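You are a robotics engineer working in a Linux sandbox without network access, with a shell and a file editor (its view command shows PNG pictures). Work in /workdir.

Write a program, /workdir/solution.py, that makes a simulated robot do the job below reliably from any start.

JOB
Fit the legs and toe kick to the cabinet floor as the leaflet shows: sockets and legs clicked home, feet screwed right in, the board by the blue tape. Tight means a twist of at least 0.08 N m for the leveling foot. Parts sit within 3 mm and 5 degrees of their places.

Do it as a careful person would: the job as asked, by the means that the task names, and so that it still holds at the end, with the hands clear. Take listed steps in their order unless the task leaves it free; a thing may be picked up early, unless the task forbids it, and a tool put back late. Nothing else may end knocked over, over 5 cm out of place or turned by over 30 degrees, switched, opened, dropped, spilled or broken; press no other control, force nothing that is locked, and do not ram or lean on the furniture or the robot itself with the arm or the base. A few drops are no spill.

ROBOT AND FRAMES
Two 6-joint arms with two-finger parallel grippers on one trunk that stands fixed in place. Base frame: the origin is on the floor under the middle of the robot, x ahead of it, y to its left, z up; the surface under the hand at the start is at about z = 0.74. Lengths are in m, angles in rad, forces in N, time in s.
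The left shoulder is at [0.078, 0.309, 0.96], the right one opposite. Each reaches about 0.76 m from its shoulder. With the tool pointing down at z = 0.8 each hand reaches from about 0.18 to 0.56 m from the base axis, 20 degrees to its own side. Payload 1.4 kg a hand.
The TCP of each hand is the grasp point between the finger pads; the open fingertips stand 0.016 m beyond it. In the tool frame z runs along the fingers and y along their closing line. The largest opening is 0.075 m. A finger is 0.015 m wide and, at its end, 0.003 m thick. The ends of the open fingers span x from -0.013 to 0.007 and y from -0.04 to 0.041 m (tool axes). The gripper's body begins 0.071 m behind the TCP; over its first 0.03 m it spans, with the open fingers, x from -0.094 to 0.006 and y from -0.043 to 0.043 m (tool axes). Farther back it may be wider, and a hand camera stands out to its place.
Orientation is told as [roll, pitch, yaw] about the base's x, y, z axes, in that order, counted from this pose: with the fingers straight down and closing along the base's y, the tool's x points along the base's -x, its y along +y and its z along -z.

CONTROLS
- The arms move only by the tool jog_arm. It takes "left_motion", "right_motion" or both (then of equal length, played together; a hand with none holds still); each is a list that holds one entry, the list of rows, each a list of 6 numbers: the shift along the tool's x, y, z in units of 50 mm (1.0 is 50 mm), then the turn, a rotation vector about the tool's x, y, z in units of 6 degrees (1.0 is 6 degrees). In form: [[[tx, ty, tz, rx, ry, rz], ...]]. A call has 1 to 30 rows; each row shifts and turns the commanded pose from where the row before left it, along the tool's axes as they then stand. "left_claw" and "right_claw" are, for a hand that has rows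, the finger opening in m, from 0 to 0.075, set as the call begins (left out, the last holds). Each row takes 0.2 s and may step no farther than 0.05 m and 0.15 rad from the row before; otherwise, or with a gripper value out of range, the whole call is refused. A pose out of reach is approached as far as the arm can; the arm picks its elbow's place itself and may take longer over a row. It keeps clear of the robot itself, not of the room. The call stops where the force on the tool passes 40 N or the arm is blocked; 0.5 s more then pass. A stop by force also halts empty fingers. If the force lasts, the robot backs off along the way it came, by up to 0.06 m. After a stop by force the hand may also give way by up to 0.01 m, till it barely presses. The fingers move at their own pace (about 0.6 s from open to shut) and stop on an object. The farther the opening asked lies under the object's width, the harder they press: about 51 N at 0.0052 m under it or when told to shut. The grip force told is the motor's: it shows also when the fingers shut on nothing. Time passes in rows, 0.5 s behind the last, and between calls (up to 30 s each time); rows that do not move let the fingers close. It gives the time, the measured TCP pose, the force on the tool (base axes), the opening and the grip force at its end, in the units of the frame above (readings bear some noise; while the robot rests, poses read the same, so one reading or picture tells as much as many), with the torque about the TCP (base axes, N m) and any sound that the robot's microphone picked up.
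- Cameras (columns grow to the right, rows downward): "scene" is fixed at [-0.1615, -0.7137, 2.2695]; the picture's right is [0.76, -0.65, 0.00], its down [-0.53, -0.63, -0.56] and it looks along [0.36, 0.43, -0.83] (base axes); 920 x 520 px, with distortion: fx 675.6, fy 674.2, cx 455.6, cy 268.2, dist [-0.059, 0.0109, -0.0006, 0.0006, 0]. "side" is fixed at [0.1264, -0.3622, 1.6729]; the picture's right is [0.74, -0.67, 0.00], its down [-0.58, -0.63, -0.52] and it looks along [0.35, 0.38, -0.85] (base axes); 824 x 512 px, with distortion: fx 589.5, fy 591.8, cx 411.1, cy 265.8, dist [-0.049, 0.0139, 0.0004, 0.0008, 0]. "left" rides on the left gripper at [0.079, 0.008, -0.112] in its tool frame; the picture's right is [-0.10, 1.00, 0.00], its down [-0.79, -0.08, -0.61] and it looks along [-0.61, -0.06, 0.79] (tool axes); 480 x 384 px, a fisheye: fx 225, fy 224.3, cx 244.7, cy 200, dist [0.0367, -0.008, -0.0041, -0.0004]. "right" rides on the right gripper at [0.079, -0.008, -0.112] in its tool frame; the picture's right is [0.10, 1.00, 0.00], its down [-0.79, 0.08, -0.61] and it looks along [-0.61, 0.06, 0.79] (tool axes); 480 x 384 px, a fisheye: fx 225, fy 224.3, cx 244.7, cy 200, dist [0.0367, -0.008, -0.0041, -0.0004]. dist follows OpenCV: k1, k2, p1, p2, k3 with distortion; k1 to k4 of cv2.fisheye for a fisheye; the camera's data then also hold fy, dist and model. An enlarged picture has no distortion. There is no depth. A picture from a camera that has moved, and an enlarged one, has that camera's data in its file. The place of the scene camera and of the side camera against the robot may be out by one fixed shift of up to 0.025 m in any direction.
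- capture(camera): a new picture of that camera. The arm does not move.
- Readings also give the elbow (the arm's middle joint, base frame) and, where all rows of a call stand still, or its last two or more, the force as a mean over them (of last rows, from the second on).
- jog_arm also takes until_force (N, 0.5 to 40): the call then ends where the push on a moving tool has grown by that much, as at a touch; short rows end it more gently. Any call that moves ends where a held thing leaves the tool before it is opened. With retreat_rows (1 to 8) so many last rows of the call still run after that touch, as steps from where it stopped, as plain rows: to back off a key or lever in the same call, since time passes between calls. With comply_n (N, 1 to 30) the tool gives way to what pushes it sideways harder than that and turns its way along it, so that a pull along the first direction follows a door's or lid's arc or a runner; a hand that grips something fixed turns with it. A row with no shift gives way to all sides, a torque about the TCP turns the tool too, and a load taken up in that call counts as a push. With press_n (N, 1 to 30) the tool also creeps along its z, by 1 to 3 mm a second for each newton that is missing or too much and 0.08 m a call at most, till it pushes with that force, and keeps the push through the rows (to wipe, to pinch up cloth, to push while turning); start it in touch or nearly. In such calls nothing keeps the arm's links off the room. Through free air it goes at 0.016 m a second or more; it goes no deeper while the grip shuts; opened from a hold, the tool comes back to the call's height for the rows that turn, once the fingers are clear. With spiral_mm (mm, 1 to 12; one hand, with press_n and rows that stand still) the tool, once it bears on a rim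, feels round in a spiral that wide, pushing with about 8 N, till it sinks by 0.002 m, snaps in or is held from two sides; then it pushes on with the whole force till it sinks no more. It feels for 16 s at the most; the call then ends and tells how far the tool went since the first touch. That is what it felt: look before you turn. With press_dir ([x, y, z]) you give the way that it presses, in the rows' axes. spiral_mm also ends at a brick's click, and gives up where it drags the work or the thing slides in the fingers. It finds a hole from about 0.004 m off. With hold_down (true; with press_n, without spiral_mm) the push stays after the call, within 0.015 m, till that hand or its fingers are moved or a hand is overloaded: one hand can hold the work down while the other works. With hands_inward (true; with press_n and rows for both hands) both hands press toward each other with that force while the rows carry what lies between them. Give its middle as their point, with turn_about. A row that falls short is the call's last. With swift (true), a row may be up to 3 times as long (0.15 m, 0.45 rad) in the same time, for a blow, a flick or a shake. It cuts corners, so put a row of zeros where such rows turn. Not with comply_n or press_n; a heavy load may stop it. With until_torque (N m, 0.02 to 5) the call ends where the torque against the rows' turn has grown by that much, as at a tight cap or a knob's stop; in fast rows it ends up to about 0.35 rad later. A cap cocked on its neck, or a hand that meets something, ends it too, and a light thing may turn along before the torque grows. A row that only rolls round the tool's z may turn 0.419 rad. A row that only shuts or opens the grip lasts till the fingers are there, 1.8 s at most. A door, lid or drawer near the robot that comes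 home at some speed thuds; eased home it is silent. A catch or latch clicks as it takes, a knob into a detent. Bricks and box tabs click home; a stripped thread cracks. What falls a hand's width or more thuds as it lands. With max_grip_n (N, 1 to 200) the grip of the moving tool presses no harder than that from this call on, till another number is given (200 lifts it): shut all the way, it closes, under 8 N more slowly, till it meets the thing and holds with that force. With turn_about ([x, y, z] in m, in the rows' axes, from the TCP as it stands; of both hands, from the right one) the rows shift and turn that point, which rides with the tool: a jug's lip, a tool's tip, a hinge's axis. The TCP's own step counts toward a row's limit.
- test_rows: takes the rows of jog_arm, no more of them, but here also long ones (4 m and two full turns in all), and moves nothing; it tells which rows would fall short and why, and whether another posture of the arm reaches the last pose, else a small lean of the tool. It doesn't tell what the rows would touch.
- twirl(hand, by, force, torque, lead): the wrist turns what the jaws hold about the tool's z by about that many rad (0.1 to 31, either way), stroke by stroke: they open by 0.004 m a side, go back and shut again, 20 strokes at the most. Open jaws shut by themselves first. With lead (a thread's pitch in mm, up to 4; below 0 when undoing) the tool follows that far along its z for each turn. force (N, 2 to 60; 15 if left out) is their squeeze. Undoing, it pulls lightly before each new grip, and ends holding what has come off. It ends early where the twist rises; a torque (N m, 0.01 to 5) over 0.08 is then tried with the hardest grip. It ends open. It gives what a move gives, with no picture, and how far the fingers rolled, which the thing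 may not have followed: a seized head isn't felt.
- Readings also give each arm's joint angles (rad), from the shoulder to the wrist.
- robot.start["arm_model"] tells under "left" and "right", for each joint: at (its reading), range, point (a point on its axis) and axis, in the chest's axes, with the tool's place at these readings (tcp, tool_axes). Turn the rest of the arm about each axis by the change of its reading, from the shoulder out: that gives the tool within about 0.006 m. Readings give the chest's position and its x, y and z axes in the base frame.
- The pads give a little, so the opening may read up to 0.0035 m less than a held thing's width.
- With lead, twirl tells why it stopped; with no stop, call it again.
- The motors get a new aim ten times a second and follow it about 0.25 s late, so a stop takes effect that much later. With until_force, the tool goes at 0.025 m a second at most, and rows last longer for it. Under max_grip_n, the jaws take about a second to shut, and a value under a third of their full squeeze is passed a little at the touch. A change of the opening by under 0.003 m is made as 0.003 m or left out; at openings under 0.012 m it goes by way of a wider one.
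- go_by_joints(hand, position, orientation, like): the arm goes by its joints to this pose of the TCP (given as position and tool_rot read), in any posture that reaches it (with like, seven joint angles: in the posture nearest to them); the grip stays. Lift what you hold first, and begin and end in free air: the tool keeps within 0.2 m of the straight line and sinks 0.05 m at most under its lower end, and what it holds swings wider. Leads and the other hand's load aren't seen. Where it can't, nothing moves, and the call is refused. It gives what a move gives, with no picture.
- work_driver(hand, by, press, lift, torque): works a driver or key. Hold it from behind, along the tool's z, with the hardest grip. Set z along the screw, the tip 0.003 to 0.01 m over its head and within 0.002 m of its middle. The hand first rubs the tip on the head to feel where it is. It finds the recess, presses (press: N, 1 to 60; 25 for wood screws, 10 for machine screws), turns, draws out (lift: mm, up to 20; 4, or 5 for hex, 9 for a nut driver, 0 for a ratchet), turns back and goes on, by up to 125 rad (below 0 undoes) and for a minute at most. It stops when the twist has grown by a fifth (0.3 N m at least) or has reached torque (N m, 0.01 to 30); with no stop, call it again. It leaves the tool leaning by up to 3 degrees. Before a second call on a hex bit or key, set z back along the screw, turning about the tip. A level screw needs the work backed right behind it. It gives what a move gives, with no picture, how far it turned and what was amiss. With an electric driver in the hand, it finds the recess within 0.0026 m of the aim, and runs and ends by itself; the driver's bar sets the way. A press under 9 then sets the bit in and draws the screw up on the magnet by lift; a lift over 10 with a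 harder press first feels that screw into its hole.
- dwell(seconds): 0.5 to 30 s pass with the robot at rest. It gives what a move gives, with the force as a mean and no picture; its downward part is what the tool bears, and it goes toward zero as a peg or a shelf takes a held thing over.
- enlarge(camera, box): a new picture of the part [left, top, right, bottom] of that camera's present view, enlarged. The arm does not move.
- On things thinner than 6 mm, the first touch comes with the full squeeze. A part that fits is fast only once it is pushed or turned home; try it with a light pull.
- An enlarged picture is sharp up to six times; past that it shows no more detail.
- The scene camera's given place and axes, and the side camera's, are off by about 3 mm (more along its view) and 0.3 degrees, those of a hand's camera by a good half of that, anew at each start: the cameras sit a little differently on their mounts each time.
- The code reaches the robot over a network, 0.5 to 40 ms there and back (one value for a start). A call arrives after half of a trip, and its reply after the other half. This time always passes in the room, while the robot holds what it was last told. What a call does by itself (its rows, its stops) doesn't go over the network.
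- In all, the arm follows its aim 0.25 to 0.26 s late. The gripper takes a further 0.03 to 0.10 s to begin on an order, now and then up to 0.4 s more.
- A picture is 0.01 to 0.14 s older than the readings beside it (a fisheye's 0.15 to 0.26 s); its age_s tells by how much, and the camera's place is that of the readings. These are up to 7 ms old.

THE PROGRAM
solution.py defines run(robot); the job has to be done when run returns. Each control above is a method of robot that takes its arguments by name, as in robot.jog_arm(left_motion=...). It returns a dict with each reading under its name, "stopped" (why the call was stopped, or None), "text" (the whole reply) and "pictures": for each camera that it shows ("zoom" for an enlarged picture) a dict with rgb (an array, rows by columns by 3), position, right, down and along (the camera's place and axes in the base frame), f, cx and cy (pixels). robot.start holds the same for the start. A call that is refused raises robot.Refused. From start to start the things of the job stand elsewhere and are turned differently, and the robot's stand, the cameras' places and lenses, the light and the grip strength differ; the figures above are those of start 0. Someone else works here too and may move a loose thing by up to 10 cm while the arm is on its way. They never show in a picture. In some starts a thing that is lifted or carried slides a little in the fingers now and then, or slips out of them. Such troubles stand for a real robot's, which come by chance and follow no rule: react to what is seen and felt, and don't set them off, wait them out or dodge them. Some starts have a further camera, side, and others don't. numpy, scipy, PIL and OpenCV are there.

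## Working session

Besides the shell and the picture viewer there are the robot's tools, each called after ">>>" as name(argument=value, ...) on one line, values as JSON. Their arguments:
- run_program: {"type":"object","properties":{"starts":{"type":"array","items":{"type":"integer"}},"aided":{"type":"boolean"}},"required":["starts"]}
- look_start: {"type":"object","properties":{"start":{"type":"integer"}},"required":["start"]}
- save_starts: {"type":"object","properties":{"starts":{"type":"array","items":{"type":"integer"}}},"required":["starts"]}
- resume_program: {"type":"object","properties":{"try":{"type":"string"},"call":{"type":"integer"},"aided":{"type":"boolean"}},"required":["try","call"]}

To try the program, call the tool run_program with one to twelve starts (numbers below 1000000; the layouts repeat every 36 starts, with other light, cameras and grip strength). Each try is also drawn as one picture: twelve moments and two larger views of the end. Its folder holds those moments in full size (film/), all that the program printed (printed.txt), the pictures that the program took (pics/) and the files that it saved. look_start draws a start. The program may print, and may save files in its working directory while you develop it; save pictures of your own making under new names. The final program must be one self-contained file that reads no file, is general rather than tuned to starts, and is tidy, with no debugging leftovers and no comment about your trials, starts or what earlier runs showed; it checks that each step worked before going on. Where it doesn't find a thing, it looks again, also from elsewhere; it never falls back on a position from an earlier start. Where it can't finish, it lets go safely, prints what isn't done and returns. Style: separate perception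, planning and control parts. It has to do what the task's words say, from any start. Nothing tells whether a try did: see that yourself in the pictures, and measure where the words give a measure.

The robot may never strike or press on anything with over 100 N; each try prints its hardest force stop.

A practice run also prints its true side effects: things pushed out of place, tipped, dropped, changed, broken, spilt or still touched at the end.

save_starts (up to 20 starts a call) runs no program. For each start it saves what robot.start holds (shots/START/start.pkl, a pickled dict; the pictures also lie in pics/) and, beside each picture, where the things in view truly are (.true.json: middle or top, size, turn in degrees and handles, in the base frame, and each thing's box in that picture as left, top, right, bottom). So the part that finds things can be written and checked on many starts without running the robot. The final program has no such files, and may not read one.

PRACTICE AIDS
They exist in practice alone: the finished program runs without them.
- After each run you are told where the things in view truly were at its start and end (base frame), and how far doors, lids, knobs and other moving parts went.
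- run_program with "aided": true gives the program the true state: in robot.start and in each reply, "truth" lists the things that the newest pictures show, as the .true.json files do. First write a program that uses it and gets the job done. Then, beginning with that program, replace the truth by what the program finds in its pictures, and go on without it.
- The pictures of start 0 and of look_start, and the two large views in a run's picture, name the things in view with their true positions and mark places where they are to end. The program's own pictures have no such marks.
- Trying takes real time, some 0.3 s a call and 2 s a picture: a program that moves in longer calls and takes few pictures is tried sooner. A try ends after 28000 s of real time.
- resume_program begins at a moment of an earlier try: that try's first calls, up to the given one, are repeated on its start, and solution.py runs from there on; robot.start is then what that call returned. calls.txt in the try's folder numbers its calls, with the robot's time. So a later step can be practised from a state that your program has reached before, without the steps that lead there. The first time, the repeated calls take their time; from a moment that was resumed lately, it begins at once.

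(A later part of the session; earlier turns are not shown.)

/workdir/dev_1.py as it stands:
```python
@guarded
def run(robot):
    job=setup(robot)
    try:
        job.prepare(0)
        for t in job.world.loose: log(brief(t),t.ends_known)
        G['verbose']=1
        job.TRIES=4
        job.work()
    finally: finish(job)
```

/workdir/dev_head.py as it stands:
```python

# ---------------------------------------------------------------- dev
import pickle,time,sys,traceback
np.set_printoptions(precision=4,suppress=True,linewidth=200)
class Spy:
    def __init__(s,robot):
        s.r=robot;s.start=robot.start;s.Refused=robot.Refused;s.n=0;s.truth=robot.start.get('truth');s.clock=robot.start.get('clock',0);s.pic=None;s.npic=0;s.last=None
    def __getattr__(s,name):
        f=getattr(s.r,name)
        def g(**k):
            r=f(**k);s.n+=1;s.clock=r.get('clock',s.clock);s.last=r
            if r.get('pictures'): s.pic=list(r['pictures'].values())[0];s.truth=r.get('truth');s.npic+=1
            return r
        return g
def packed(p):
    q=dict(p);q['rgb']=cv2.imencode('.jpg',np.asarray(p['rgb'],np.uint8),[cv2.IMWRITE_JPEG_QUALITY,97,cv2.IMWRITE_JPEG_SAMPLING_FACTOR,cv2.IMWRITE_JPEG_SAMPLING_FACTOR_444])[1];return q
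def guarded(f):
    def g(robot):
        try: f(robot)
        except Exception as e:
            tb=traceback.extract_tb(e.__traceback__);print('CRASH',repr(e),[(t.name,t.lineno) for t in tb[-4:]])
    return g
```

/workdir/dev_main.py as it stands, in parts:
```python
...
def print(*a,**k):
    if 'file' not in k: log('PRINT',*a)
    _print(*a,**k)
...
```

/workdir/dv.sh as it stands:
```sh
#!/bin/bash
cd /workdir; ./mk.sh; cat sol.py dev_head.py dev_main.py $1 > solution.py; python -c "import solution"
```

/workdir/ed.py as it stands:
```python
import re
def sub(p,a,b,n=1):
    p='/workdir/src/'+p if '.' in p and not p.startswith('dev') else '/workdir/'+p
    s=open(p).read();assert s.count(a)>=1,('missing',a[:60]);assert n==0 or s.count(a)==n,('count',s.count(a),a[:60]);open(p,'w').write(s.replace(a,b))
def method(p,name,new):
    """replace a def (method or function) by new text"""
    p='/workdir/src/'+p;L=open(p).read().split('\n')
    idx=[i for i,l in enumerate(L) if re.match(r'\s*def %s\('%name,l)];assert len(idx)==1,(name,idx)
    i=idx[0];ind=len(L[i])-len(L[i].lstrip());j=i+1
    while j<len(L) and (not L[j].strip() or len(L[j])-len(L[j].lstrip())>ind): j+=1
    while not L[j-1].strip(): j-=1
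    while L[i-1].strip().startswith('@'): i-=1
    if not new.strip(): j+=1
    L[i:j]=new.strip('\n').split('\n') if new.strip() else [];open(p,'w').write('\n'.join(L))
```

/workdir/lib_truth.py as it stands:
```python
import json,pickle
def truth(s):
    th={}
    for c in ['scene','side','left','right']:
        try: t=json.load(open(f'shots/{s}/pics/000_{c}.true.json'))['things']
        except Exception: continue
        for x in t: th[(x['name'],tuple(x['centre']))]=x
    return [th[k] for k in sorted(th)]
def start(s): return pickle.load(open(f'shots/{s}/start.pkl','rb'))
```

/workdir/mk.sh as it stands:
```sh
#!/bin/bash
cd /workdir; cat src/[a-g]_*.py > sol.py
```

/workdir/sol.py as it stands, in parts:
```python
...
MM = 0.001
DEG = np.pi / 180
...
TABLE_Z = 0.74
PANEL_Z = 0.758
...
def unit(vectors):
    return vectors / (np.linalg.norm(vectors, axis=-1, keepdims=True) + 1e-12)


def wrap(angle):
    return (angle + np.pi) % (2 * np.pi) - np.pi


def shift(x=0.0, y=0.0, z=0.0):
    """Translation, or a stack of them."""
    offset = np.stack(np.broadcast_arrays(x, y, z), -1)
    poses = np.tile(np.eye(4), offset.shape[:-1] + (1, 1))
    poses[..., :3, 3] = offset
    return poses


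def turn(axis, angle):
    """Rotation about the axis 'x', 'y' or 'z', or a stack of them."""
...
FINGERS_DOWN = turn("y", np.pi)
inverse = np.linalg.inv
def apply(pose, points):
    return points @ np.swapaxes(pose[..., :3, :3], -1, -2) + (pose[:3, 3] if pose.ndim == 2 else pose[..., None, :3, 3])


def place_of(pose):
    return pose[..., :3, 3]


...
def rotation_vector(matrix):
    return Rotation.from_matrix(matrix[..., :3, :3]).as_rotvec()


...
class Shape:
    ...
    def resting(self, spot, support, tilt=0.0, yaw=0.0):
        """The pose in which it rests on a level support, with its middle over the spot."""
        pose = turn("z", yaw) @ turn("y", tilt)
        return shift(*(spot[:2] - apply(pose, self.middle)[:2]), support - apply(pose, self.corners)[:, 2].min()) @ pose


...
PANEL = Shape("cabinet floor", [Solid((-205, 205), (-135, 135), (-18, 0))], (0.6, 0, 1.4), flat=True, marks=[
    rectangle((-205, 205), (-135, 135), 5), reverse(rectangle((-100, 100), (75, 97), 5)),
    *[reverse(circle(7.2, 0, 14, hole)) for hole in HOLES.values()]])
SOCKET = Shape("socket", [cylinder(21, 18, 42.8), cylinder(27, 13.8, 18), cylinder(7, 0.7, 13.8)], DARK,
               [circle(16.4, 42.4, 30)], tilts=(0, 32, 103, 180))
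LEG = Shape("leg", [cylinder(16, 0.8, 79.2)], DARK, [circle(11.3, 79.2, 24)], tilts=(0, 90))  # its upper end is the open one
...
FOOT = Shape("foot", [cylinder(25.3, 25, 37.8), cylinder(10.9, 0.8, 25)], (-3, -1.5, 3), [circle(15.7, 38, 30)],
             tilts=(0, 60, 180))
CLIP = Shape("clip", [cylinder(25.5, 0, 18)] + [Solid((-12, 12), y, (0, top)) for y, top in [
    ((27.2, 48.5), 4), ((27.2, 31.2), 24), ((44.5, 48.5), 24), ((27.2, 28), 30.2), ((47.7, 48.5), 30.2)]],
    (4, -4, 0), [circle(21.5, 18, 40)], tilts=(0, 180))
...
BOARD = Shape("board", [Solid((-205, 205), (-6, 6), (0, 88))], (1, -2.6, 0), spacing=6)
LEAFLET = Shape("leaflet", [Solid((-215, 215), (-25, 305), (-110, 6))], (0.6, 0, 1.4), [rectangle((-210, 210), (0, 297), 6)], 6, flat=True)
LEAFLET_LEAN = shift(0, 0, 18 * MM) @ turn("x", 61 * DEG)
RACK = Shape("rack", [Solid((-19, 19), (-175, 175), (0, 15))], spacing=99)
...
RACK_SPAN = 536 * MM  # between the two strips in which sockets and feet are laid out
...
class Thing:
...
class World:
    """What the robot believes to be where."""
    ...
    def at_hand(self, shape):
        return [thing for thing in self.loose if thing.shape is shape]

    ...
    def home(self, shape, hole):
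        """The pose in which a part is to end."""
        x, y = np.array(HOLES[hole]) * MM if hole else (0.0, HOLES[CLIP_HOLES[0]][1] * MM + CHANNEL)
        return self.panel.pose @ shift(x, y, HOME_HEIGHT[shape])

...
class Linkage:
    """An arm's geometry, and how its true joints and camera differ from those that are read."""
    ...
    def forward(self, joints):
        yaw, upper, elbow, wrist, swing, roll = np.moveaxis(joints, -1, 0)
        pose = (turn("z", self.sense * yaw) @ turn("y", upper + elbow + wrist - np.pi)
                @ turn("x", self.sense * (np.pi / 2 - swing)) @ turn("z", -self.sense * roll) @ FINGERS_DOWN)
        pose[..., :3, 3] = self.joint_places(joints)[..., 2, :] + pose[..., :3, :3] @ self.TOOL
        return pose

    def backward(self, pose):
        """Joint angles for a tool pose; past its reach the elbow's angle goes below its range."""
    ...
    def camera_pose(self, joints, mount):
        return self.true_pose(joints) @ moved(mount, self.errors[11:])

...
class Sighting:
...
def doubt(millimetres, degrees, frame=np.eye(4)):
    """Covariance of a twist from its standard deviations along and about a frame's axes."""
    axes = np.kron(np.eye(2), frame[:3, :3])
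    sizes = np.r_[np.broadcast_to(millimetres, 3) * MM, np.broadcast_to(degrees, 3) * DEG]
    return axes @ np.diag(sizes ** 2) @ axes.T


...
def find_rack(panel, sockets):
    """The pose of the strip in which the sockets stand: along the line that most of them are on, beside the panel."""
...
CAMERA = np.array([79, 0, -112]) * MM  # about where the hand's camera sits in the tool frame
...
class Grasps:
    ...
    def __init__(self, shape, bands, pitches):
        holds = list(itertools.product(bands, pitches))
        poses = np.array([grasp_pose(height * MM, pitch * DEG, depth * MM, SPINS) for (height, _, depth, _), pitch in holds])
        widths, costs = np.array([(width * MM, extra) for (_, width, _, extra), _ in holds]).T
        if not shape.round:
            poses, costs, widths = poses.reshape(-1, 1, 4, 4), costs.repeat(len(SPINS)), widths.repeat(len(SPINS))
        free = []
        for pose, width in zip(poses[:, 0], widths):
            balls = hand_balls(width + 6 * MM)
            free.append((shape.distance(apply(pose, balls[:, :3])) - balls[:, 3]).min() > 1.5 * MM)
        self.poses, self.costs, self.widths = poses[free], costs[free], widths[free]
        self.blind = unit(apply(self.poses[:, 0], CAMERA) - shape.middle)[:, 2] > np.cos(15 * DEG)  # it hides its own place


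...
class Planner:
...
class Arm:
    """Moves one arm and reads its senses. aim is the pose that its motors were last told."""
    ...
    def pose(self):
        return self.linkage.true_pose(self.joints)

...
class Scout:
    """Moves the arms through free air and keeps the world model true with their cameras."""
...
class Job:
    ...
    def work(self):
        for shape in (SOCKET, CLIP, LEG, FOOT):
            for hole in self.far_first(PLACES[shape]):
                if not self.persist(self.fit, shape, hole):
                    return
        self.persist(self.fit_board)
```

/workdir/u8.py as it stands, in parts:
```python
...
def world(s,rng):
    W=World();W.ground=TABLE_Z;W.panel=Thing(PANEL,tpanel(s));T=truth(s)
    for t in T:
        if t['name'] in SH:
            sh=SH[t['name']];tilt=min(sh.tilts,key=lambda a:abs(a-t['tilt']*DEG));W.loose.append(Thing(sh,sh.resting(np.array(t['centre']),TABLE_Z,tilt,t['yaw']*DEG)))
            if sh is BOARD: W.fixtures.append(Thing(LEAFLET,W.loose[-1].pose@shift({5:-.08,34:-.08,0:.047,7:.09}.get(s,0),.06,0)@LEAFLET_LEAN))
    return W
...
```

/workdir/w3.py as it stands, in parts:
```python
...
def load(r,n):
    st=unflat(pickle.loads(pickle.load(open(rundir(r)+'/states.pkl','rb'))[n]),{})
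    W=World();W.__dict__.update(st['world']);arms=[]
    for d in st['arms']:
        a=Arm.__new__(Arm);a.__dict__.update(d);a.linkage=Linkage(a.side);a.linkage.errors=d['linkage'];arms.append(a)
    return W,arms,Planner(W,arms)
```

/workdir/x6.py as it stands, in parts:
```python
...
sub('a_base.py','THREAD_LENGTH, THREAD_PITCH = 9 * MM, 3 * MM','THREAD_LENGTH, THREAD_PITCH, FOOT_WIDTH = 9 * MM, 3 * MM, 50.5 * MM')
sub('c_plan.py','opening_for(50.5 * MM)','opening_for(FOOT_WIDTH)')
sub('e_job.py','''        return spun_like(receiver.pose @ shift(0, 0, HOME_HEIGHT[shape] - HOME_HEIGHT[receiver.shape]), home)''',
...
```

>>> run_program(starts=[0,4,5,25], aided=true)

```text
start 0: the program ran to its end; ended at 108 s after 80 calls; force stops 0; side effects: none; picture: runs/026_start0/film.png
truly, at the start (base frame, m): cabinet floor middle [0.462, 0.115, 0.749], turned -92.0 degrees; toe kick clip middle [0.339, -0.234, 0.755], turned -5.0 degrees; toe kick clip middle [0.486, -0.354, 0.755], turned -69.0 degrees; toe kick board middle [0.667, 0.138, 0.784], turned -90.0 degrees; leg socket middle [0.335, 0.395, 0.762], turned -5.0 degrees; cabinet leg middle [0.333, 0.48, 0.756], turned -140.0 degrees; leveling foot middle [0.372, -0.148, 0.759], turned -90.0 degrees; leg socket middle [0.423, 0.428, 0.762], turned -38.0 degrees; cabinet leg middle [0.468, 0.498, 0.756], turned -87.0 degrees; leveling foot middle [0.449, -0.243, 0.759], turned -54.0 degrees; leg socket middle [0.543, 0.388, 0.763], turned -90.0 degrees; cabinet leg middle [0.533, 0.456, 0.78], turned -89.0 degrees; leveling foot middle [0.754, -0.201, 0.759], turned 2.0 degrees; leg socket middle [0.628, 0.388, 0.763], turned -90.0 degrees; cabinet leg middle [0.673, 0.517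, 0.756], turned 126.0 degrees; leveling foot middle [0.597, -0.247, 0.759], turned -173.0 degrees
truly, at the end (base frame, m): cabinet floor middle [0.462, 0.115, 0.749], turned -92.0 degrees; toe kick clip middle [0.339, -0.234, 0.755], turned -5.0 degrees; toe kick clip middle [0.486, -0.354, 0.755], turned -69.0 degrees; toe kick board middle [0.667, 0.138, 0.784], turned -90.0 degrees; leg socket middle [0.335, 0.395, 0.762], turned -5.0 degrees; cabinet leg middle [0.333, 0.48, 0.756], turned -140.0 degrees; leveling foot middle [0.372, -0.148, 0.759], turned -90.0 degrees; leg socket middle [0.423, 0.428, 0.762], turned -38.0 degrees; cabinet leg middle [0.468, 0.498, 0.756], turned -87.0 degrees; leveling foot middle [0.449, -0.243, 0.759], turned -54.0 degrees; leg socket middle [0.543, 0.388, 0.763], turned -90.0 degrees; cabinet leg middle [0.533, 0.456, 0.78], turned -89.0 degrees; leveling foot middle [0.754, -0.201, 0.759], turned 2.0 degrees; leg socket middle [0.628, 0.388, 0.763], turned -90.0 degrees; cabinet leg middle [0.673, 0.517, 0.756], turned 126.0 degrees; leveling foot middle [0.597, -0.247, 0.759], turned -173.0 degrees
t 108 n 80 fitted 0
CRASH ValueError('operands could not be broadcast together with shapes (2,73) (73,3) ') [('fit', 2064), ('bring', 2257), ('bring', 2051), ('next_move', 1019)]

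start 4: the program ran to its end; ended at 108 s after 77 calls; force stops 0; side effects: none; picture: runs/026_start4/film.png
truly, at the start (base frame, m): cabinet floor middle [0.377, 0.174, 0.749], turned -96.0 degrees; toe kick clip middle [0.302, -0.287, 0.755], turned -22.0 degrees; toe kick clip middle [0.597, -0.203, 0.755], turned -37.0 degrees; toe kick board middle [0.568, 0.17, 0.784], turned -90.0 degrees; leg socket middle [0.273, 0.438, 0.763], turned -90.0 degrees; cabinet leg middle [0.248, 0.501, 0.756], turned -113.0 degrees; leveling foot middle [0.243, -0.152, 0.759], turned -4.0 degrees; leg socket middle [0.358, 0.438, 0.763], turned -90.0 degrees; cabinet leg middle [0.326, 0.537, 0.756], turned 137.0 degrees; leveling foot middle [0.338, -0.188, 0.759], turned 3.0 degrees; leg socket middle [0.443, 0.438, 0.763], turned -90.0 degrees; cabinet leg middle [0.451, 0.53, 0.756], turned 82.0 degrees; leveling foot middle [0.447, -0.251, 0.759], turned -88.0 degrees; leg socket middle [0.528, 0.438, 0.763], turned -90.0 degrees; cabinet leg middle [0.647, 0.459, 0.78], turned -79.0 degrees; leveling foot middle [0.606, -0.095, 0.759], turned -96.0 degrees
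truly, at the end (base frame, m): cabinet floor middle [0.377, 0.174, 0.749], turned -96.0 degrees; toe kick clip middle [0.302, -0.287, 0.755], turned -22.0 degrees; toe kick clip middle [0.597, -0.203, 0.755], turned -37.0 degrees; toe kick board middle [0.568, 0.17, 0.784], turned -90.0 degrees; leg socket middle [0.273, 0.438, 0.763], turned -90.0 degrees; cabinet leg middle [0.248, 0.501, 0.756], turned -113.0 degrees; leveling foot middle [0.243, -0.152, 0.759], turned -4.0 degrees; leg socket middle [0.358, 0.438, 0.763], turned -90.0 degrees; cabinet leg middle [0.326, 0.537, 0.756], turned 137.0 degrees; leveling foot middle [0.338, -0.188, 0.759], turned 3.0 degrees; leg socket middle [0.443, 0.438, 0.763], turned -90.0 degrees; cabinet leg middle [0.451, 0.53, 0.756], turned 82.0 degrees; leveling foot middle [0.447, -0.251, 0.759], turned -88.0 degrees; leg socket middle [0.528, 0.438, 0.763], turned -90.0 degrees; cabinet leg middle [0.647, 0.459, 0.78], turned -79.0 degrees; leveling foot middle [0.606, -0.095, 0.759], turned -96.0 degrees
t 108 n 77 fitted 0
CRASH ValueError('operands could not be broadcast together with shapes (2,73) (73,3) ') [('fit', 2064), ('bring', 2257), ('bring', 2051), ('next_move', 1019)]

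start 5: the program ran to its end; ended at 119 s after 94 calls; force stops 0; side effects: none; picture: runs/026_start5/film.png
truly, at the start (base frame, m): cabinet floor middle [0.465, 0.119, 0.749], turned -90.0 degrees; toe kick clip middle [0.606, -0.342, 0.755], turned -116.0 degrees; toe kick clip middle [0.698, -0.238, 0.755], turned 0.0 degrees; toe kick board middle [0.668, 0.12, 0.784], turned -90.0 degrees; leg socket middle [0.373, 0.388, 0.763], turned -90.0 degrees; cabinet leg middle [0.344, 0.498, 0.756], turned -155.0 degrees; leveling foot middle [0.368, -0.237, 0.759], turned -132.0 degrees; leg socket middle [0.458, 0.388, 0.763], turned -90.0 degrees; cabinet leg middle [0.426, 0.469, 0.756], turned 37.0 degrees; leveling foot middle [0.457, -0.148, 0.759], turned -90.0 degrees; leg socket middle [0.543, 0.388, 0.763], turned -90.0 degrees; cabinet leg middle [0.514, 0.489, 0.756], turned 7.0 degrees; leveling foot middle [0.495, -0.22, 0.759], turned -11.0 degrees; leg socket middle [0.628, 0.388, 0.763], turned -90.0 degrees; cabinet leg middle [0.617, 0.482, 0.756], turned 159.0 degrees; leveling foot middle [0.746, -0.122, 0.759], turned -82.0 degrees
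truly, at the end (base frame, m): cabinet floor middle [0.465, 0.119, 0.749], turned -90.0 degrees; toe kick clip middle [0.606, -0.342, 0.755], turned -116.0 degrees; toe kick clip middle [0.698, -0.238, 0.755], turned 0.0 degrees; toe kick board middle [0.668, 0.12, 0.784], turned -90.0 degrees; leg socket middle [0.373, 0.388, 0.763], turned -90.0 degrees; cabinet leg middle [0.344, 0.498, 0.756], turned -155.0 degrees; leveling foot middle [0.368, -0.237, 0.759], turned -132.0 degrees; leg socket middle [0.458, 0.388, 0.763], turned -90.0 degrees; cabinet leg middle [0.426, 0.469, 0.756], turned 37.0 degrees; leveling foot middle [0.457, -0.148, 0.759], turned -90.0 degrees; leg socket middle [0.543, 0.388, 0.763], turned -90.0 degrees; cabinet leg middle [0.514, 0.489, 0.756], turned 7.0 degrees; leveling foot middle [0.495, -0.22, 0.759], turned -11.0 degrees; leg socket middle [0.628, 0.388, 0.763], turned -90.0 degrees; cabinet leg middle [0.617, 0.482, 0.756], turned 159.0 degrees; leveling foot middle [0.746, -0.122, 0.759], turned -82.0 degrees
t 120 n 94 fitted 0
CRASH ValueError('operands could not be broadcast together with shapes (2,73) (73,3) ') [('fit', 2064), ('bring', 2257), ('bring', 2051), ('next_move', 1019)]

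start 25: the program ran to its end; ended at 115 s after 85 calls; force stops 0; side effects: none; picture: runs/026_start25/film.png
truly, at the start (base frame, m): cabinet floor middle [0.343, 0.208, 0.749], turned -89.0 degrees; toe kick clip middle [0.293, -0.177, 0.755], turned -7.0 degrees; toe kick clip middle [0.423, -0.229, 0.755], turned 13.0 degrees; toe kick board middle [0.518, 0.22, 0.784], turned -90.0 degrees; leg socket middle [0.223, 0.488, 0.763], turned -90.0 degrees; cabinet leg middle [0.223, 0.569, 0.756], turned 154.0 degrees; leveling foot middle [0.206, -0.201, 0.759], turned 23.0 degrees; leg socket middle [0.308, 0.488, 0.763], turned -90.0 degrees; cabinet leg middle [0.308, 0.593, 0.78], turned -60.0 degrees; leveling foot middle [0.539, -0.126, 0.759], turned 10.0 degrees; leg socket middle [0.393, 0.488, 0.763], turned -90.0 degrees; cabinet leg middle [0.369, 0.613, 0.756], turned -84.0 degrees; leveling foot middle [0.392, -0.048, 0.759], turned -90.0 degrees; leg socket middle [0.478, 0.488, 0.763], turned -90.0 degrees; cabinet leg middle [0.549, 0.563, 0.756], turned -28.0 degrees; leveling foot middle [0.477, -0.048, 0.759], turned -90.0 degrees
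truly, at the end (base frame, m): cabinet floor middle [0.343, 0.208, 0.749], turned -89.0 degrees; toe kick clip middle [0.293, -0.177, 0.755], turned -7.0 degrees; toe kick clip middle [0.423, -0.229, 0.755], turned 13.0 degrees; toe kick board middle [0.518, 0.22, 0.784], turned -90.0 degrees; leg socket middle [0.223, 0.488, 0.763], turned -90.0 degrees; cabinet leg middle [0.223, 0.569, 0.756], turned 154.0 degrees; leveling foot middle [0.206, -0.201, 0.759], turned 23.0 degrees; leg socket middle [0.308, 0.488, 0.763], turned -90.0 degrees; cabinet leg middle [0.308, 0.593, 0.78], turned -60.0 degrees; leveling foot middle [0.539, -0.126, 0.759], turned 10.0 degrees; leg socket middle [0.393, 0.488, 0.763], turned -90.0 degrees; cabinet leg middle [0.369, 0.613, 0.756], turned -84.0 degrees; leveling foot middle [0.392, -0.048, 0.759], turned -90.0 degrees; leg socket middle [0.478, 0.488, 0.763], turned -90.0 degrees; cabinet leg middle [0.549, 0.563, 0.756], turned -28.0 degrees; leveling foot middle [0.477, -0.048, 0.759], turned -90.0 degrees
t 115 n 85 fitted 0
CRASH ValueError('operands could not be broadcast together with shapes (2,73) (73,3) ') [('fit', 2064), ('bring', 2257), ('bring', 2051), ('next_move', 1019)]
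```

```bash
cd /workdir && python - <<'E'
from ed import *
sub('c_plan.py','unit(apply(self.poses[:, 0], CAMERA) - shape.middle)[:, 2]','unit(place_of(self.poses[:, 0] @ shift(*CAMERA)) - shape.middle)[:, 2]')
E
cat u3.py | head -8; cat > mock.py <<'E'
# kinematic mock: python mock.py "[layouts]" [verbose]
import sys,os,types,pickle,time
os.environ['OMP_NUM_THREADS']='1'
from lib_truth import truth
src=open('/workdir/sol.py').read()
M=types.ModuleType('m');sys.modules['m']=M;exec(compile(src,'sol.py','exec'),M.__dict__)
from m import *
np.set_printoptions(precision=3,suppress=True,linewidth=200)
SH={'leg socket':SOCKET,'cabinet leg':LEG,'leveling foot':FOOT,'toe kick clip':CLIP,'toe kick board':BOARD}
START=pickle.load(open('/workdir/shots/0/start.pkl','rb'))
class Fake:
    Refused=KeyError
    def __init__(s):
        s.start=START;s.t=0;s.n=0;s.pics=0;s.arms={}
    def capture(s,camera): return {'pictures':START['pictures']}
    def jog_arm(s,**k):
        h='left' if 'left_motion' in k else 'right';a=s.arms[h];T=a.aim.copy();rows=k[h+'_motion'][0];assert len(rows)<=30
        for r in rows:
            assert np.linalg.norm(r[:3])<=1.0001 and np.linalg.norm(r[3:])*6*DEG<=.15
            S=shift(*np.array(r[:3])*.05);S[:3,:3]=Rotation.from_rotvec(np.array(r[3:])*6*DEG).as_matrix();T=T@S
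        q=np.clip(a.linkage.backward(T),Linkage.LOW,Linkage.HIGH);T=a.linkage.forward(q);s.t+=.2*len(rows)+.5;s.n+=1
        return {h+'_position':T[:3,3],h+'_tool_rot':Rotation.from_matrix((T@FINGERS_DOWN)[:3,:3]).as_euler('xyz'),h+'_force':[0,0,0],h+'_width':k.get(h+'_claw',a.width),'stopped':None}
def view(s,point=None,radius=0):
    s.robot.pics+=1;v=types.SimpleNamespace(linkage=s.linkage,pose=s.linkage.camera_pose(s.joints,s.mount));v.eye=place_of(v.pose);return v
Arm.view=view
def press(s,*a,**k): s.clicks+=1
Arm.press=press
_grip=Arm.grip
def grip(s,*a): _grip(s,*a);s.width=.04
Arm.grip=grip;Arm.holds=lambda s,w:s.width==.04
M.locate=lambda v,sh,g,c,o=():Sighting(g.copy(),doubt(.2,.1),1,1,1)
M.refine=lambda v,sh,p,g,c,o=():Sighting(g.copy(),doubt(.2,.1),1,1,1)
def ct(s,w,h): return wrap(2*DEG-max(0,s.world.turned[h]-1085*DEG))
Scout.clip_turn=ct
_h=Scout.height_of_fitted
def hf(s,arm,shape,hole,*a,**k):
    if shape is FOOT: s.world.fitted[shape,hole].pose=s.world.home(shape,hole)@shift(0,0,max(0,.009*(1-s.world.turned[hole]/(6*np.pi))))
    return _h(s,arm,shape,hole,*a,**k)
Scout.height_of_fitted=hf
LOST=[]
_lose=World.lose
def lose(s,t): LOST.append(t);_lose(s,t)
World.lose=lose
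def fm(s,*a,**k):
    s.world.loose+=LOST;LOST.clear();s.world.last_seen=None
Scout.find_missing=fm;Scout.look_into=lambda *a:None
LINE=[]
def note(cls,name,f):
    g=getattr(cls,name)
    def h(s,*a,**k):
        LINE.append(f(s,*a));return g(s,*a,**k)
    setattr(cls,name,h)
ang=lambda T:np.arccos(-T[2,2].clip(-1,1))/DEG
note(Fitter,'take',lambda s,m:m.thing.shape.name[0].upper()+m.arm.side[0]+('%.0f'%ang(m.grasp) if m.final else '%.0f'%ang(m.thing.pose@m.grasp)+('_' if m.goal[2,2]<.5 else '^')))
note(Fitter,'rake',lambda s,t,a,tool,d:'RAKE-%s%s%.0f/%.0f'%(t.shape.name,a.side[0],ang(tool),np.linalg.norm(d)/MM))
note(Fitter,'take_board',lambda s,m,g:'B%s x%.0f p%.0f sk%.0f ln%.0f'%(m.arm.side[0],m.grasp[0,3]/MM,ang(m.grasp),np.linalg.norm(rotation_vector(g@inverse(m.grasp)))/DEG,np.arccos(m.goal[2,2].clip(-1,1))/DEG))
_st=Planner.stroke
def st(s,f):
    a,g,sw=r=_st(s,f);LINE.append('(%s%.0f/%.0f)'%(a.side[0],ang(g),sw/DEG));return r
Planner.stroke=st
M.print=lambda *a:LINE.append('<<'+' '.join(map(str,a))+'>>')
def make(s,rng=None):
    r=Fake();job=Job(r);r.arms={a.side:a for a in job.arms};W=job.world;W.ground=TABLE_Z;T=truth(s)
    f=[t for t in T if t['name']=='cabinet floor'][0];W.panel=Thing(PANEL,shift(*f['centre'][:2],PANEL_Z)@turn('z',f['yaw']*DEG))
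    for t in T:
        if t['name'] in SH:
            sh=SH[t['name']];tilt=min(sh.tilts,key=lambda a:abs(a-t['tilt']*DEG));W.loose.append(Thing(sh,sh.resting(np.array(t['centre']),TABLE_Z,tilt,t['yaw']*DEG)))
            if sh is BOARD: W.fixtures.append(Thing(LEAFLET,W.loose[-1].pose@shift({5:-.08,34:-.08,0:.047,7:.09}.get(s,0),.06,0)@LEAFLET_LEAN))
    rack=find_rack(W.panel,W.at_hand(SOCKET))
    if rack is not None: W.fixtures+=[Thing(RACK,rack),Thing(RACK,rack@shift(RACK_SPAN,0,0))]
    if rng is not None:
        for a in job.arms: a.linkage.errors=rng.normal(size=17)*Linkage.ERROR_SIZE*.8
    return job
if __name__=='__main__':
  for s in eval(sys.argv[1]):
    t0=time.time();LINE.clear();job=make(s,np.random.default_rng(s+int(sys.argv[3])) if len(sys.argv)>3 else None);job.TRIES=3
    job.work()
    L=LINE if len(sys.argv)>2 and sys.argv[2]=='1' else [x for x in LINE if x[0] in'<B' or 'RAKE' in x]
    print(s,'fit',len(job.world.fitted),'n%d t%.0f'%(job.robot.n,job.robot.t),*L,'%.0fs'%(time.time()-t0),flush=True)
E
./mk.sh; (python mock.py "[0,5]" 1 &  python mock.py "[4,25]" 1; wait) 2>&1 | tail -30
```

```text
from u2 import *
SH={'leg socket':SOCKET,'cabinet leg':LEG,'leveling foot':FOOT,'toe kick clip':CLIP,'toe kick board':BOARD}
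def survey(s,run='022'):
    out=[]
    for d in pickle.load(open(f'runs/{run}_start{s}/survey.pkl','rb')):
        L=Linkage(d['side']);L.errors=d['errors'];v=View(unpack(d['pic']),L,d['mount'],d['width'])
        out.append((d,v,[(View(unpack(p),L,d['mount'],d['width']),t) for p,t in d['zooms']]))
    return out
4 fit 15 n399 t942 Sl0 Sl0 Sl0 Sl10 Cr0 Cr20^ Cl0 Ll36 Ll55 Ll60 Ll0_ Ll50 Fl10 (l10/180) Fl20 (l0/180) Fr0 (l0/180) Fr55 (l0/180) Bl x0 p10 sk4 ln0 31s
0 fit 15 n409 t954 Sl28 Sl10 Sl10 Sl28 Cr20 Cr0^ Cl10 Ll36 Ll59 Ll60 RAKE-legl40/70 RAKE-legl40/70 Ll50 Fr28 (r30/120) Fl20 (l10/180) Fr0 (r0/180) Fr55 (l0/180) Bl x-0 p20 sk24 ln3 31s
25 fit 15 n399 t934 Sl0 Sl0 Sl0 Sl0 Cr10 Cr0^ Cl0 Ll10 Ll55 Ll60 Ll30_ Ll50 Fl10 (l0/180) Fl0 (l0/180) Fr10 (l0/180) Fl44 (l0/180) Bl x-0 p10 sk0 ln0 32s
5 fit 15 n423 t976 Sl28 Sl0 Sl10 Sl28 Cr20 Cr50^ Cl10 Ll60 Ll60 Ll0_ Ll55 Ll15_ Ll55 Fr28 (r30/105) Fl36 (l10/180) Fr0 (r0/180) Fr55 (l0/180) Bl x-0 p20 sk28 ln3 39s
```

```bash
cd /workdir && (python mock.py "range(1,36,2)" 0 100 > m1.txt 2>&1 & python mock.py "range(0,36,2)" 0 100 > m0.txt 2>&1; wait); sort -n m0.txt m1.txt | cut -c1-330
```

```text
Still running in the background as job /tmp/bash_jobs.1000/56b7b2132dd3 (pid 4961).
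```

```bash
cat /tmp/bash_jobs.1000/56b7b2132dd3/stdout
```

```text
0 fit 15 n406 t942 RAKE-legl40/70 RAKE-legl40/70 Bl x-0 p20 sk24 ln3 30s
1 fit 15 n422 t988 Bl x-1 p0 sk8 ln0 36s
2 fit 15 n387 t918 Bl x0 p10 sk8 ln0 26s
3 fit 15 n413 t977 Bl x-2 p20 sk12 ln0 36s
4 fit 15 n403 t950 Bl x1 p0 sk4 ln0 34s
5 fit 15 n423 t973 Bl x-0 p20 sk24 ln3 35s
6 fit 15 n397 t952 Bl x-1 p0 sk0 ln0 26s
7 fit 15 n423 t999 RAKE-clipl54/30 RAKE-clipl40/30 RAKE-clipl40/30 Bl x-2 p10 sk4 ln0 37s
8 fit 15 n413 t966 Bl x0 p10 sk12 ln1 24s
9 fit 15 n389 t925 Bl x-2 p20 sk8 ln0 29s
10 fit 15 n400 t939 Br x64 p50 sk28 ln1 25s
11 fit 15 n406 t954 RAKE-legl40/30 RAKE-legl40/70 Bl x1 p0 sk4 ln0 42s
12 fit 15 n415 t975 Bl x0 p10 sk12 ln0 32s
13 fit 15 n403 t953 Bl x-2 p20 sk12 ln0 33s
14 fit 15 n388 t927 Bl x-1 p0 sk4 ln0 22s
15 fit 15 n417 t964 RAKE-legl40/70 Bl x86 p60 sk24 ln5 27s
16 fit 15 n411 t961 Bl x-30 p10 sk4 ln0 42s
17 fit 15 n378 t919 Bl x-1 p0 sk0 ln0 20s
18 fit 15 n445 t1013 RAKE-legl40/70 Bl x28 p40 sk28 ln5 36s
19 fit 15 n377 t897 Bl x-0 p20 sk20 ln0 22s
20 fit 15 n412 t958 Bl x0 p10 sk16 ln1 28s
21 fit 15 n443 t1024 RAKE-clipr54/50 RAKE-clipr40/70 RAKE-clipr40/70 Bl x28 p40 sk28 ln4 43s
22 fit 15 n391 t929 RAKE-legl40/70 Bl x-0 p20 sk16 ln0 35s
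23 fit 15 n463 t1085 RAKE-legl54/70 RAKE-legl40/70 RAKE-legl40/70 RAKE-legl40/70 RAKE-legl40/70 RAKE-legl40/70 RAKE-legl40/70 Bl x-0 p20 sk32 ln5 68s
24 fit 15 n422 t1003 RAKE-footr40/50 Bl x-0 p20 sk16 ln1 45s
25 fit 15 n398 t937 Bl x-0 p10 sk0 ln0 32s
26 fit 15 n389 t927 Bl x-2 p10 sk4 ln0 37s
27 fit 15 n433 t997 Bl x-64 p50 sk32 ln5 28s
28 fit 15 n451 t1037 RAKE-clipr60/50 RAKE-legl40/70 RAKE-legl48/70 Bl x28 p40 sk28 ln3 49s
29 fit 15 n398 t942 Bl x0 p10 sk12 ln0 30s
30 fit 15 n402 t960 Bl x-2 p10 sk8 ln0 32s
31 fit 15 n398 t942 Bl x-2 p10 sk16 ln0 31s
32 fit 15 n384 t910 Bl x-1 p0 sk8 ln0 22s
33 fit 15 n400 t951 Bl x-2 p10 sk8 ln0 34s
34 fit 15 n407 t951 Bl x-1 p0 sk4 ln0 37s
35 fit 15 n387 t921 RAKE-legl40/50 Bl x-30 p10 sk16 ln0 26s
```

```bash
cd /workdir && ./dv.sh dev_1.py
```

```text
(no output)
```

>>> run_program(starts=[0,4,5,25], aided=true)

```text
start 0: the program ran to its end; ended at 1297 s after 972 calls; force stops 0; side effects: none; picture: runs/027_start0/film.png
truly, at the start (base frame, m): cabinet floor middle [0.462, 0.115, 0.749], turned -92.0 degrees; toe kick clip middle [0.339, -0.234, 0.755], turned -5.0 degrees; toe kick clip middle [0.486, -0.354, 0.755], turned -69.0 degrees; toe kick board middle [0.667, 0.138, 0.784], turned -90.0 degrees; leg socket middle [0.335, 0.395, 0.762], turned -5.0 degrees; cabinet leg middle [0.333, 0.48, 0.756], turned -140.0 degrees; leveling foot middle [0.372, -0.148, 0.759], turned -90.0 degrees; leg socket middle [0.423, 0.428, 0.762], turned -38.0 degrees; cabinet leg middle [0.468, 0.498, 0.756], turned -87.0 degrees; leveling foot middle [0.449, -0.243, 0.759], turned -54.0 degrees; leg socket middle [0.543, 0.388, 0.763], turned -90.0 degrees; cabinet leg middle [0.533, 0.456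, 0.78], turned -89.0 degrees; leveling foot middle [0.754, -0.201, 0.759], turned 2.0 degrees; leg socket middle [0.628, 0.388, 0.763], turned -90.0 degrees; cabinet leg middle [0.673, 0.517, 0.756], turned 126.0 degrees; leveling foot middle [0.597, -0.247, 0.759], turned -173.0 degrees
truly, at the end (base frame, m): cabinet floor middle [0.463, 0.115, 0.749], turned -92.0 degrees; toe kick clip middle [0.557, 0.268, 0.78], turned -89.0 degrees; toe kick clip middle [0.556, -0.036, 0.785], turned -63.0 degrees; toe kick board middle [0.667, 0.138, 0.784], turned -90.0 degrees; leg socket middle [0.541, -0.041, 0.776], turned -96.0 degrees; cabinet leg middle [0.38, -0.038, 0.803], turned -151.0 degrees; leveling foot middle [0.372, -0.148, 0.759], turned -90.0 degrees; leg socket middle [0.545, 0.268, 0.768], turned -75.0 degrees; cabinet leg middle [0.546, 0.268, 0.805], turned 177.0 degrees; leveling foot middle [0.569, -0.039, 0.842], turned -83.0 degrees; leg socket middle [0.38, -0.038, 0.767], turned -100.0 degrees; cabinet leg middle [0.556, -0.04, 0.81], turned 179.0 degrees; leveling foot middle [0.754, -0.201, 0.759], turned 2.0 degrees; leg socket middle [0.389, 0.272, 0.767], turned -91.0 degrees; cabinet leg middle [0.389, 0.272, 0.803], turned -101.0 degrees; leveling foot middle [0.597, -0.247, 0.759], turned -173.0 degrees
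Setback: the clip is not where the hand can take it.
Setback: something is in the fingers' way to the leg.
Setback: the leg did not go right home.
Setback: the foot to be screwed in can't be made out.
Setback: the foot to be screwed in can't be made out.
Setback: the foot to be screwed in can't be made out.
Setback: the foot to be screwed in can't be made out.
t 1297 n 972 fitted 11

start 4: the program ran to its end; ended at 1893 s after 1581 calls; force stops 0; side effects: none; picture: runs/027_start4/film.png
truly, at the start (base frame, m): cabinet floor middle [0.377, 0.174, 0.749], turned -96.0 degrees; toe kick clip middle [0.302, -0.287, 0.755], turned -22.0 degrees; toe kick clip middle [0.597, -0.203, 0.755], turned -37.0 degrees; toe kick board middle [0.568, 0.17, 0.784], turned -90.0 degrees; leg socket middle [0.273, 0.438, 0.763], turned -90.0 degrees; cabinet leg middle [0.248, 0.501, 0.756], turned -113.0 degrees; leveling foot middle [0.243, -0.152, 0.759], turned -4.0 degrees; leg socket middle [0.358, 0.438, 0.763], turned -90.0 degrees; cabinet leg middle [0.326, 0.537, 0.756], turned 137.0 degrees; leveling foot middle [0.338, -0.188, 0.759], turned 3.0 degrees; leg socket middle [0.443, 0.438, 0.763], turned -90.0 degrees; cabinet leg middle [0.451, 0.53, 0.756], turned 82.0 degrees; leveling foot middle [0.447, -0.251, 0.759], turned -88.0 degrees; leg socket middle [0.528, 0.438, 0.763], turned -90.0 degrees; cabinet leg middle [0.647, 0.459, 0.78], turned -79.0 degrees; leveling foot middle [0.606, -0.095, 0.759], turned -96.0 degrees
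truly, at the end (base frame, m): cabinet floor middle [0.373, 0.174, 0.749], turned -96.0 degrees; toe kick clip middle [0.447, 0.011, 0.778], turned -97.0 degrees; toe kick clip middle [0.47, 0.314, 0.789], turned -119.0 degrees; toe kick board middle [0.568, 0.17, 0.784], turned -90.0 degrees; leg socket middle [0.281, 0.027, 0.767], turned -143.0 degrees; cabinet leg middle [0.281, 0.027, 0.805], turned 40.0 degrees; leveling foot middle [0.436, 0.012, 0.838], turned 13.0 degrees; leg socket middle [0.462, 0.319, 0.776], turned 162.0 degrees; cabinet leg middle [0.455, 0.317, 0.812], turned 88.0 degrees; leveling foot middle [0.449, 0.315, 0.846], turned -33.0 degrees; leg socket middle [0.436, 0.012, 0.767], turned -81.0 degrees; cabinet leg middle [0.311, 0.336, 0.804], turned 155.0 degrees; leveling foot middle [0.447, -0.251, 0.759], turned -88.0 degrees; leg socket middle [0.311, 0.336, 0.767], turned -98.0 degrees; cabinet leg middle [0.436, 0.012, 0.803], turned -149.0 degrees; leveling foot middle [0.606, -0.095, 0.759], turned -96.0 degrees
Setback: a leg is not where it was.
Setback: the cabinet floor is not where it was.
Setback: the clip does not come round to its place.
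Setback: the clip does not come round to its place.
Setback: the clip does not come round to its place.
Setback: the foot to be screwed in can't be made out.
t 1893 n 1581 fitted 12

start 5: the program ran to its end; ended at 1764 s after 1522 calls; force stops 0; side effects: none; picture: runs/027_start5/film.png
truly, at the start (base frame, m): cabinet floor middle [0.465, 0.119, 0.749], turned -90.0 degrees; toe kick clip middle [0.606, -0.342, 0.755], turned -116.0 degrees; toe kick clip middle [0.698, -0.238, 0.755], turned 0.0 degrees; toe kick board middle [0.668, 0.12, 0.784], turned -90.0 degrees; leg socket middle [0.373, 0.388, 0.763], turned -90.0 degrees; cabinet leg middle [0.344, 0.498, 0.756], turned -155.0 degrees; leveling foot middle [0.368, -0.237, 0.759], turned -132.0 degrees; leg socket middle [0.458, 0.388, 0.763], turned -90.0 degrees; cabinet leg middle [0.426, 0.469, 0.756], turned 37.0 degrees; leveling foot middle [0.457, -0.148, 0.759], turned -90.0 degrees; leg socket middle [0.543, 0.388, 0.763], turned -90.0 degrees; cabinet leg middle [0.514, 0.489, 0.756], turned 7.0 degrees; leveling foot middle [0.495, -0.22, 0.759], turned -11.0 degrees; leg socket middle [0.628, 0.388, 0.763], turned -90.0 degrees; cabinet leg middle [0.617, 0.482, 0.756], turned 159.0 degrees; leveling foot middle [0.746, -0.122, 0.759], turned -82.0 degrees
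truly, at the end (base frame, m): cabinet floor middle [0.465, 0.119, 0.749], turned -91.0 degrees; toe kick clip middle [0.558, -0.038, 0.786], turned -79.0 degrees; toe kick clip middle [0.557, 0.274, 0.778], turned -88.0 degrees; toe kick board middle [0.668, 0.12, 0.784], turned -90.0 degrees; leg socket middle [0.545, 0.273, 0.767], turned -160.0 degrees; cabinet leg middle [0.55, -0.044, 0.812], turned 49.0 degrees; leveling foot middle [0.368, -0.237, 0.759], turned -132.0 degrees; leg socket middle [0.544, -0.039, 0.776], turned -166.0 degrees; cabinet leg middle [0.385, -0.035, 0.804], turned -24.0 degrees; leveling foot middle [0.457, -0.148, 0.759], turned -90.0 degrees; leg socket middle [0.385, -0.035, 0.767], turned -149.0 degrees; cabinet leg middle [0.389, 0.275, 0.804], turned 167.0 degrees; leveling foot middle [0.556, -0.048, 0.846], turned -11.0 degrees; leg socket middle [0.389, 0.275, 0.767], turned -109.0 degrees; cabinet leg middle [0.545, 0.273, 0.803], turned -110.0 degrees; leveling foot middle [0.746, -0.122, 0.759], turned -82.0 degrees
Setback: the clip sits awry in the hand.
Setback: a leg is not where it was.
Setback: the clip does not come round to its place.
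Setback: the clip does not come round to its place.
Setback: the foot to be screwed in can't be made out.
Setback: the foot to be screwed in can't be made out.
t 1764 n 1522 fitted 11

start 25: the program ran to its end; ended at 747 s after 522 calls; force stops 2, the hardest at 44 N; side effects: lg leg3 is still touched; picture: runs/027_start25/film.png
truly, at the start (base frame, m): cabinet floor middle [0.343, 0.208, 0.749], turned -89.0 degrees; toe kick clip middle [0.293, -0.177, 0.755], turned -7.0 degrees; toe kick clip middle [0.423, -0.229, 0.755], turned 13.0 degrees; toe kick board middle [0.518, 0.22, 0.784], turned -90.0 degrees; leg socket middle [0.223, 0.488, 0.763], turned -90.0 degrees; cabinet leg middle [0.223, 0.569, 0.756], turned 154.0 degrees; leveling foot middle [0.206, -0.201, 0.759], turned 23.0 degrees; leg socket middle [0.308, 0.488, 0.763], turned -90.0 degrees; cabinet leg middle [0.308, 0.593, 0.78], turned -60.0 degrees; leveling foot middle [0.539, -0.126, 0.759], turned 10.0 degrees; leg socket middle [0.393, 0.488, 0.763], turned -90.0 degrees; cabinet leg middle [0.369, 0.613, 0.756], turned -84.0 degrees; leveling foot middle [0.392, -0.048, 0.759], turned -90.0 degrees; leg socket middle [0.478, 0.488, 0.763], turned -90.0 degrees; cabinet leg middle [0.549, 0.563, 0.756], turned -28.0 degrees; leveling foot middle [0.477, -0.048, 0.759], turned -90.0 degrees
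truly, at the end (base frame, m): cabinet floor middle [0.349, 0.216, 0.749], turned -90.0 degrees; toe kick clip middle [0.438, 0.061, 0.778], turned -88.0 degrees; toe kick clip middle [0.444, 0.374, 0.781], turned -89.0 degrees; toe kick board middle [0.517, 0.22, 0.784], turned -90.0 degrees; leg socket middle [0.272, 0.371, 0.767], turned -92.0 degrees; cabinet leg middle [0.437, 0.379, 0.808], turned -168.0 degrees; leveling foot middle [0.206, -0.201, 0.759], turned 23.0 degrees; leg socket middle [0.431, 0.373, 0.771], turned -103.0 degrees; cabinet leg middle [0.426, 0.06, 0.803], turned -151.0 degrees; leveling foot middle [0.539, -0.126, 0.759], turned 10.0 degrees; leg socket middle [0.27, 0.061, 0.767], turned -154.0 degrees; cabinet leg middle [0.389, 0.447, 0.756], turned -80.0 degrees; leveling foot middle [0.392, -0.048, 0.759], turned -90.0 degrees; leg socket middle [0.426, 0.06, 0.767], turned -160.0 degrees; cabinet leg middle [0.422, 0.352, 0.837], turned -180.0 degrees; leveling foot middle [0.477, -0.048, 0.759], turned -90.0 degrees
Setback: the leg did not go right home.
Setback: the leg has shifted in the hand.
Setback: a leg is not where it was.
Setback: the left arm did not get through (None).
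t 747 n 522 fitted 7
```

```bash
cd /workdir; for s in 0 4 5 25; do echo == $s; grep -n -e "pop" -e "crack" -e PRINT -e "thud" runs/027_start$s/log.txt | cut -c1-150; done
```

```text
== 0
110: 191  274.8 PRINT Setback: the clip is not where the hand can take it.
307: 432  634.5 PRINT Setback: something is in the fingers' way to the leg.
360: 536  782.2 PRINT Setback: the leg did not go right home.
659: 905 1192.6       !  | pop [[3.1, -0.5, 7.1]]
687: 948 1232.8 PRINT Setback: the foot to be screwed in can't be made out.
696: 957 1255.5 PRINT Setback: the foot to be screwed in can't be made out.
705: 964 1275.3 PRINT Setback: the foot to be screwed in can't be made out.
714: 972 1296.9 PRINT Setback: the foot to be screwed in can't be made out.
== 4
173: 269  370.3 PRINT Setback: a leg is not where it was.
277: 423  583.6 PRINT Setback: the cabinet floor is not where it was.
815:1049 1305.9 PRINT Setback: the clip does not come round to its place.
1000:1299 1586.0 PRINT Setback: the clip does not come round to its place.
1194:1566 1862.7       !  | pop [[0.4, -0.4, 14.1]]
1198:1573 1873.6 PRINT Setback: the clip does not come round to its place.
1207:1581 1893.0 PRINT Setback: the foot to be screwed in can't be made out.
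== 5
152: 237  305.6 PRINT Setback: the clip sits awry in the hand.
272: 375  503.4 PRINT Setback: a leg is not where it was.
740: 962 1177.4 PRINT Setback: the clip does not come round to its place.
983:1298 1526.0 PRINT Setback: the clip does not come round to its place.
1099:1459 1693.1       !  | pop [[2.1, 0.8, 1.7]]
1136:1513 1742.6 PRINT Setback: the foot to be screwed in can't be made out.
1145:1522 1763.8 PRINT Setback: the foot to be screwed in can't be made out.
== 25
282: 414  570.1 PRINT Setback: the leg did not go right home.
312: 444  617.0 PRINT Setback: the leg has shifted in the hand.
327: 461  656.2 PRINT Setback: a leg is not where it was.
361: 522  747.3 PRINT Setback: the left arm did not get through (None).
```

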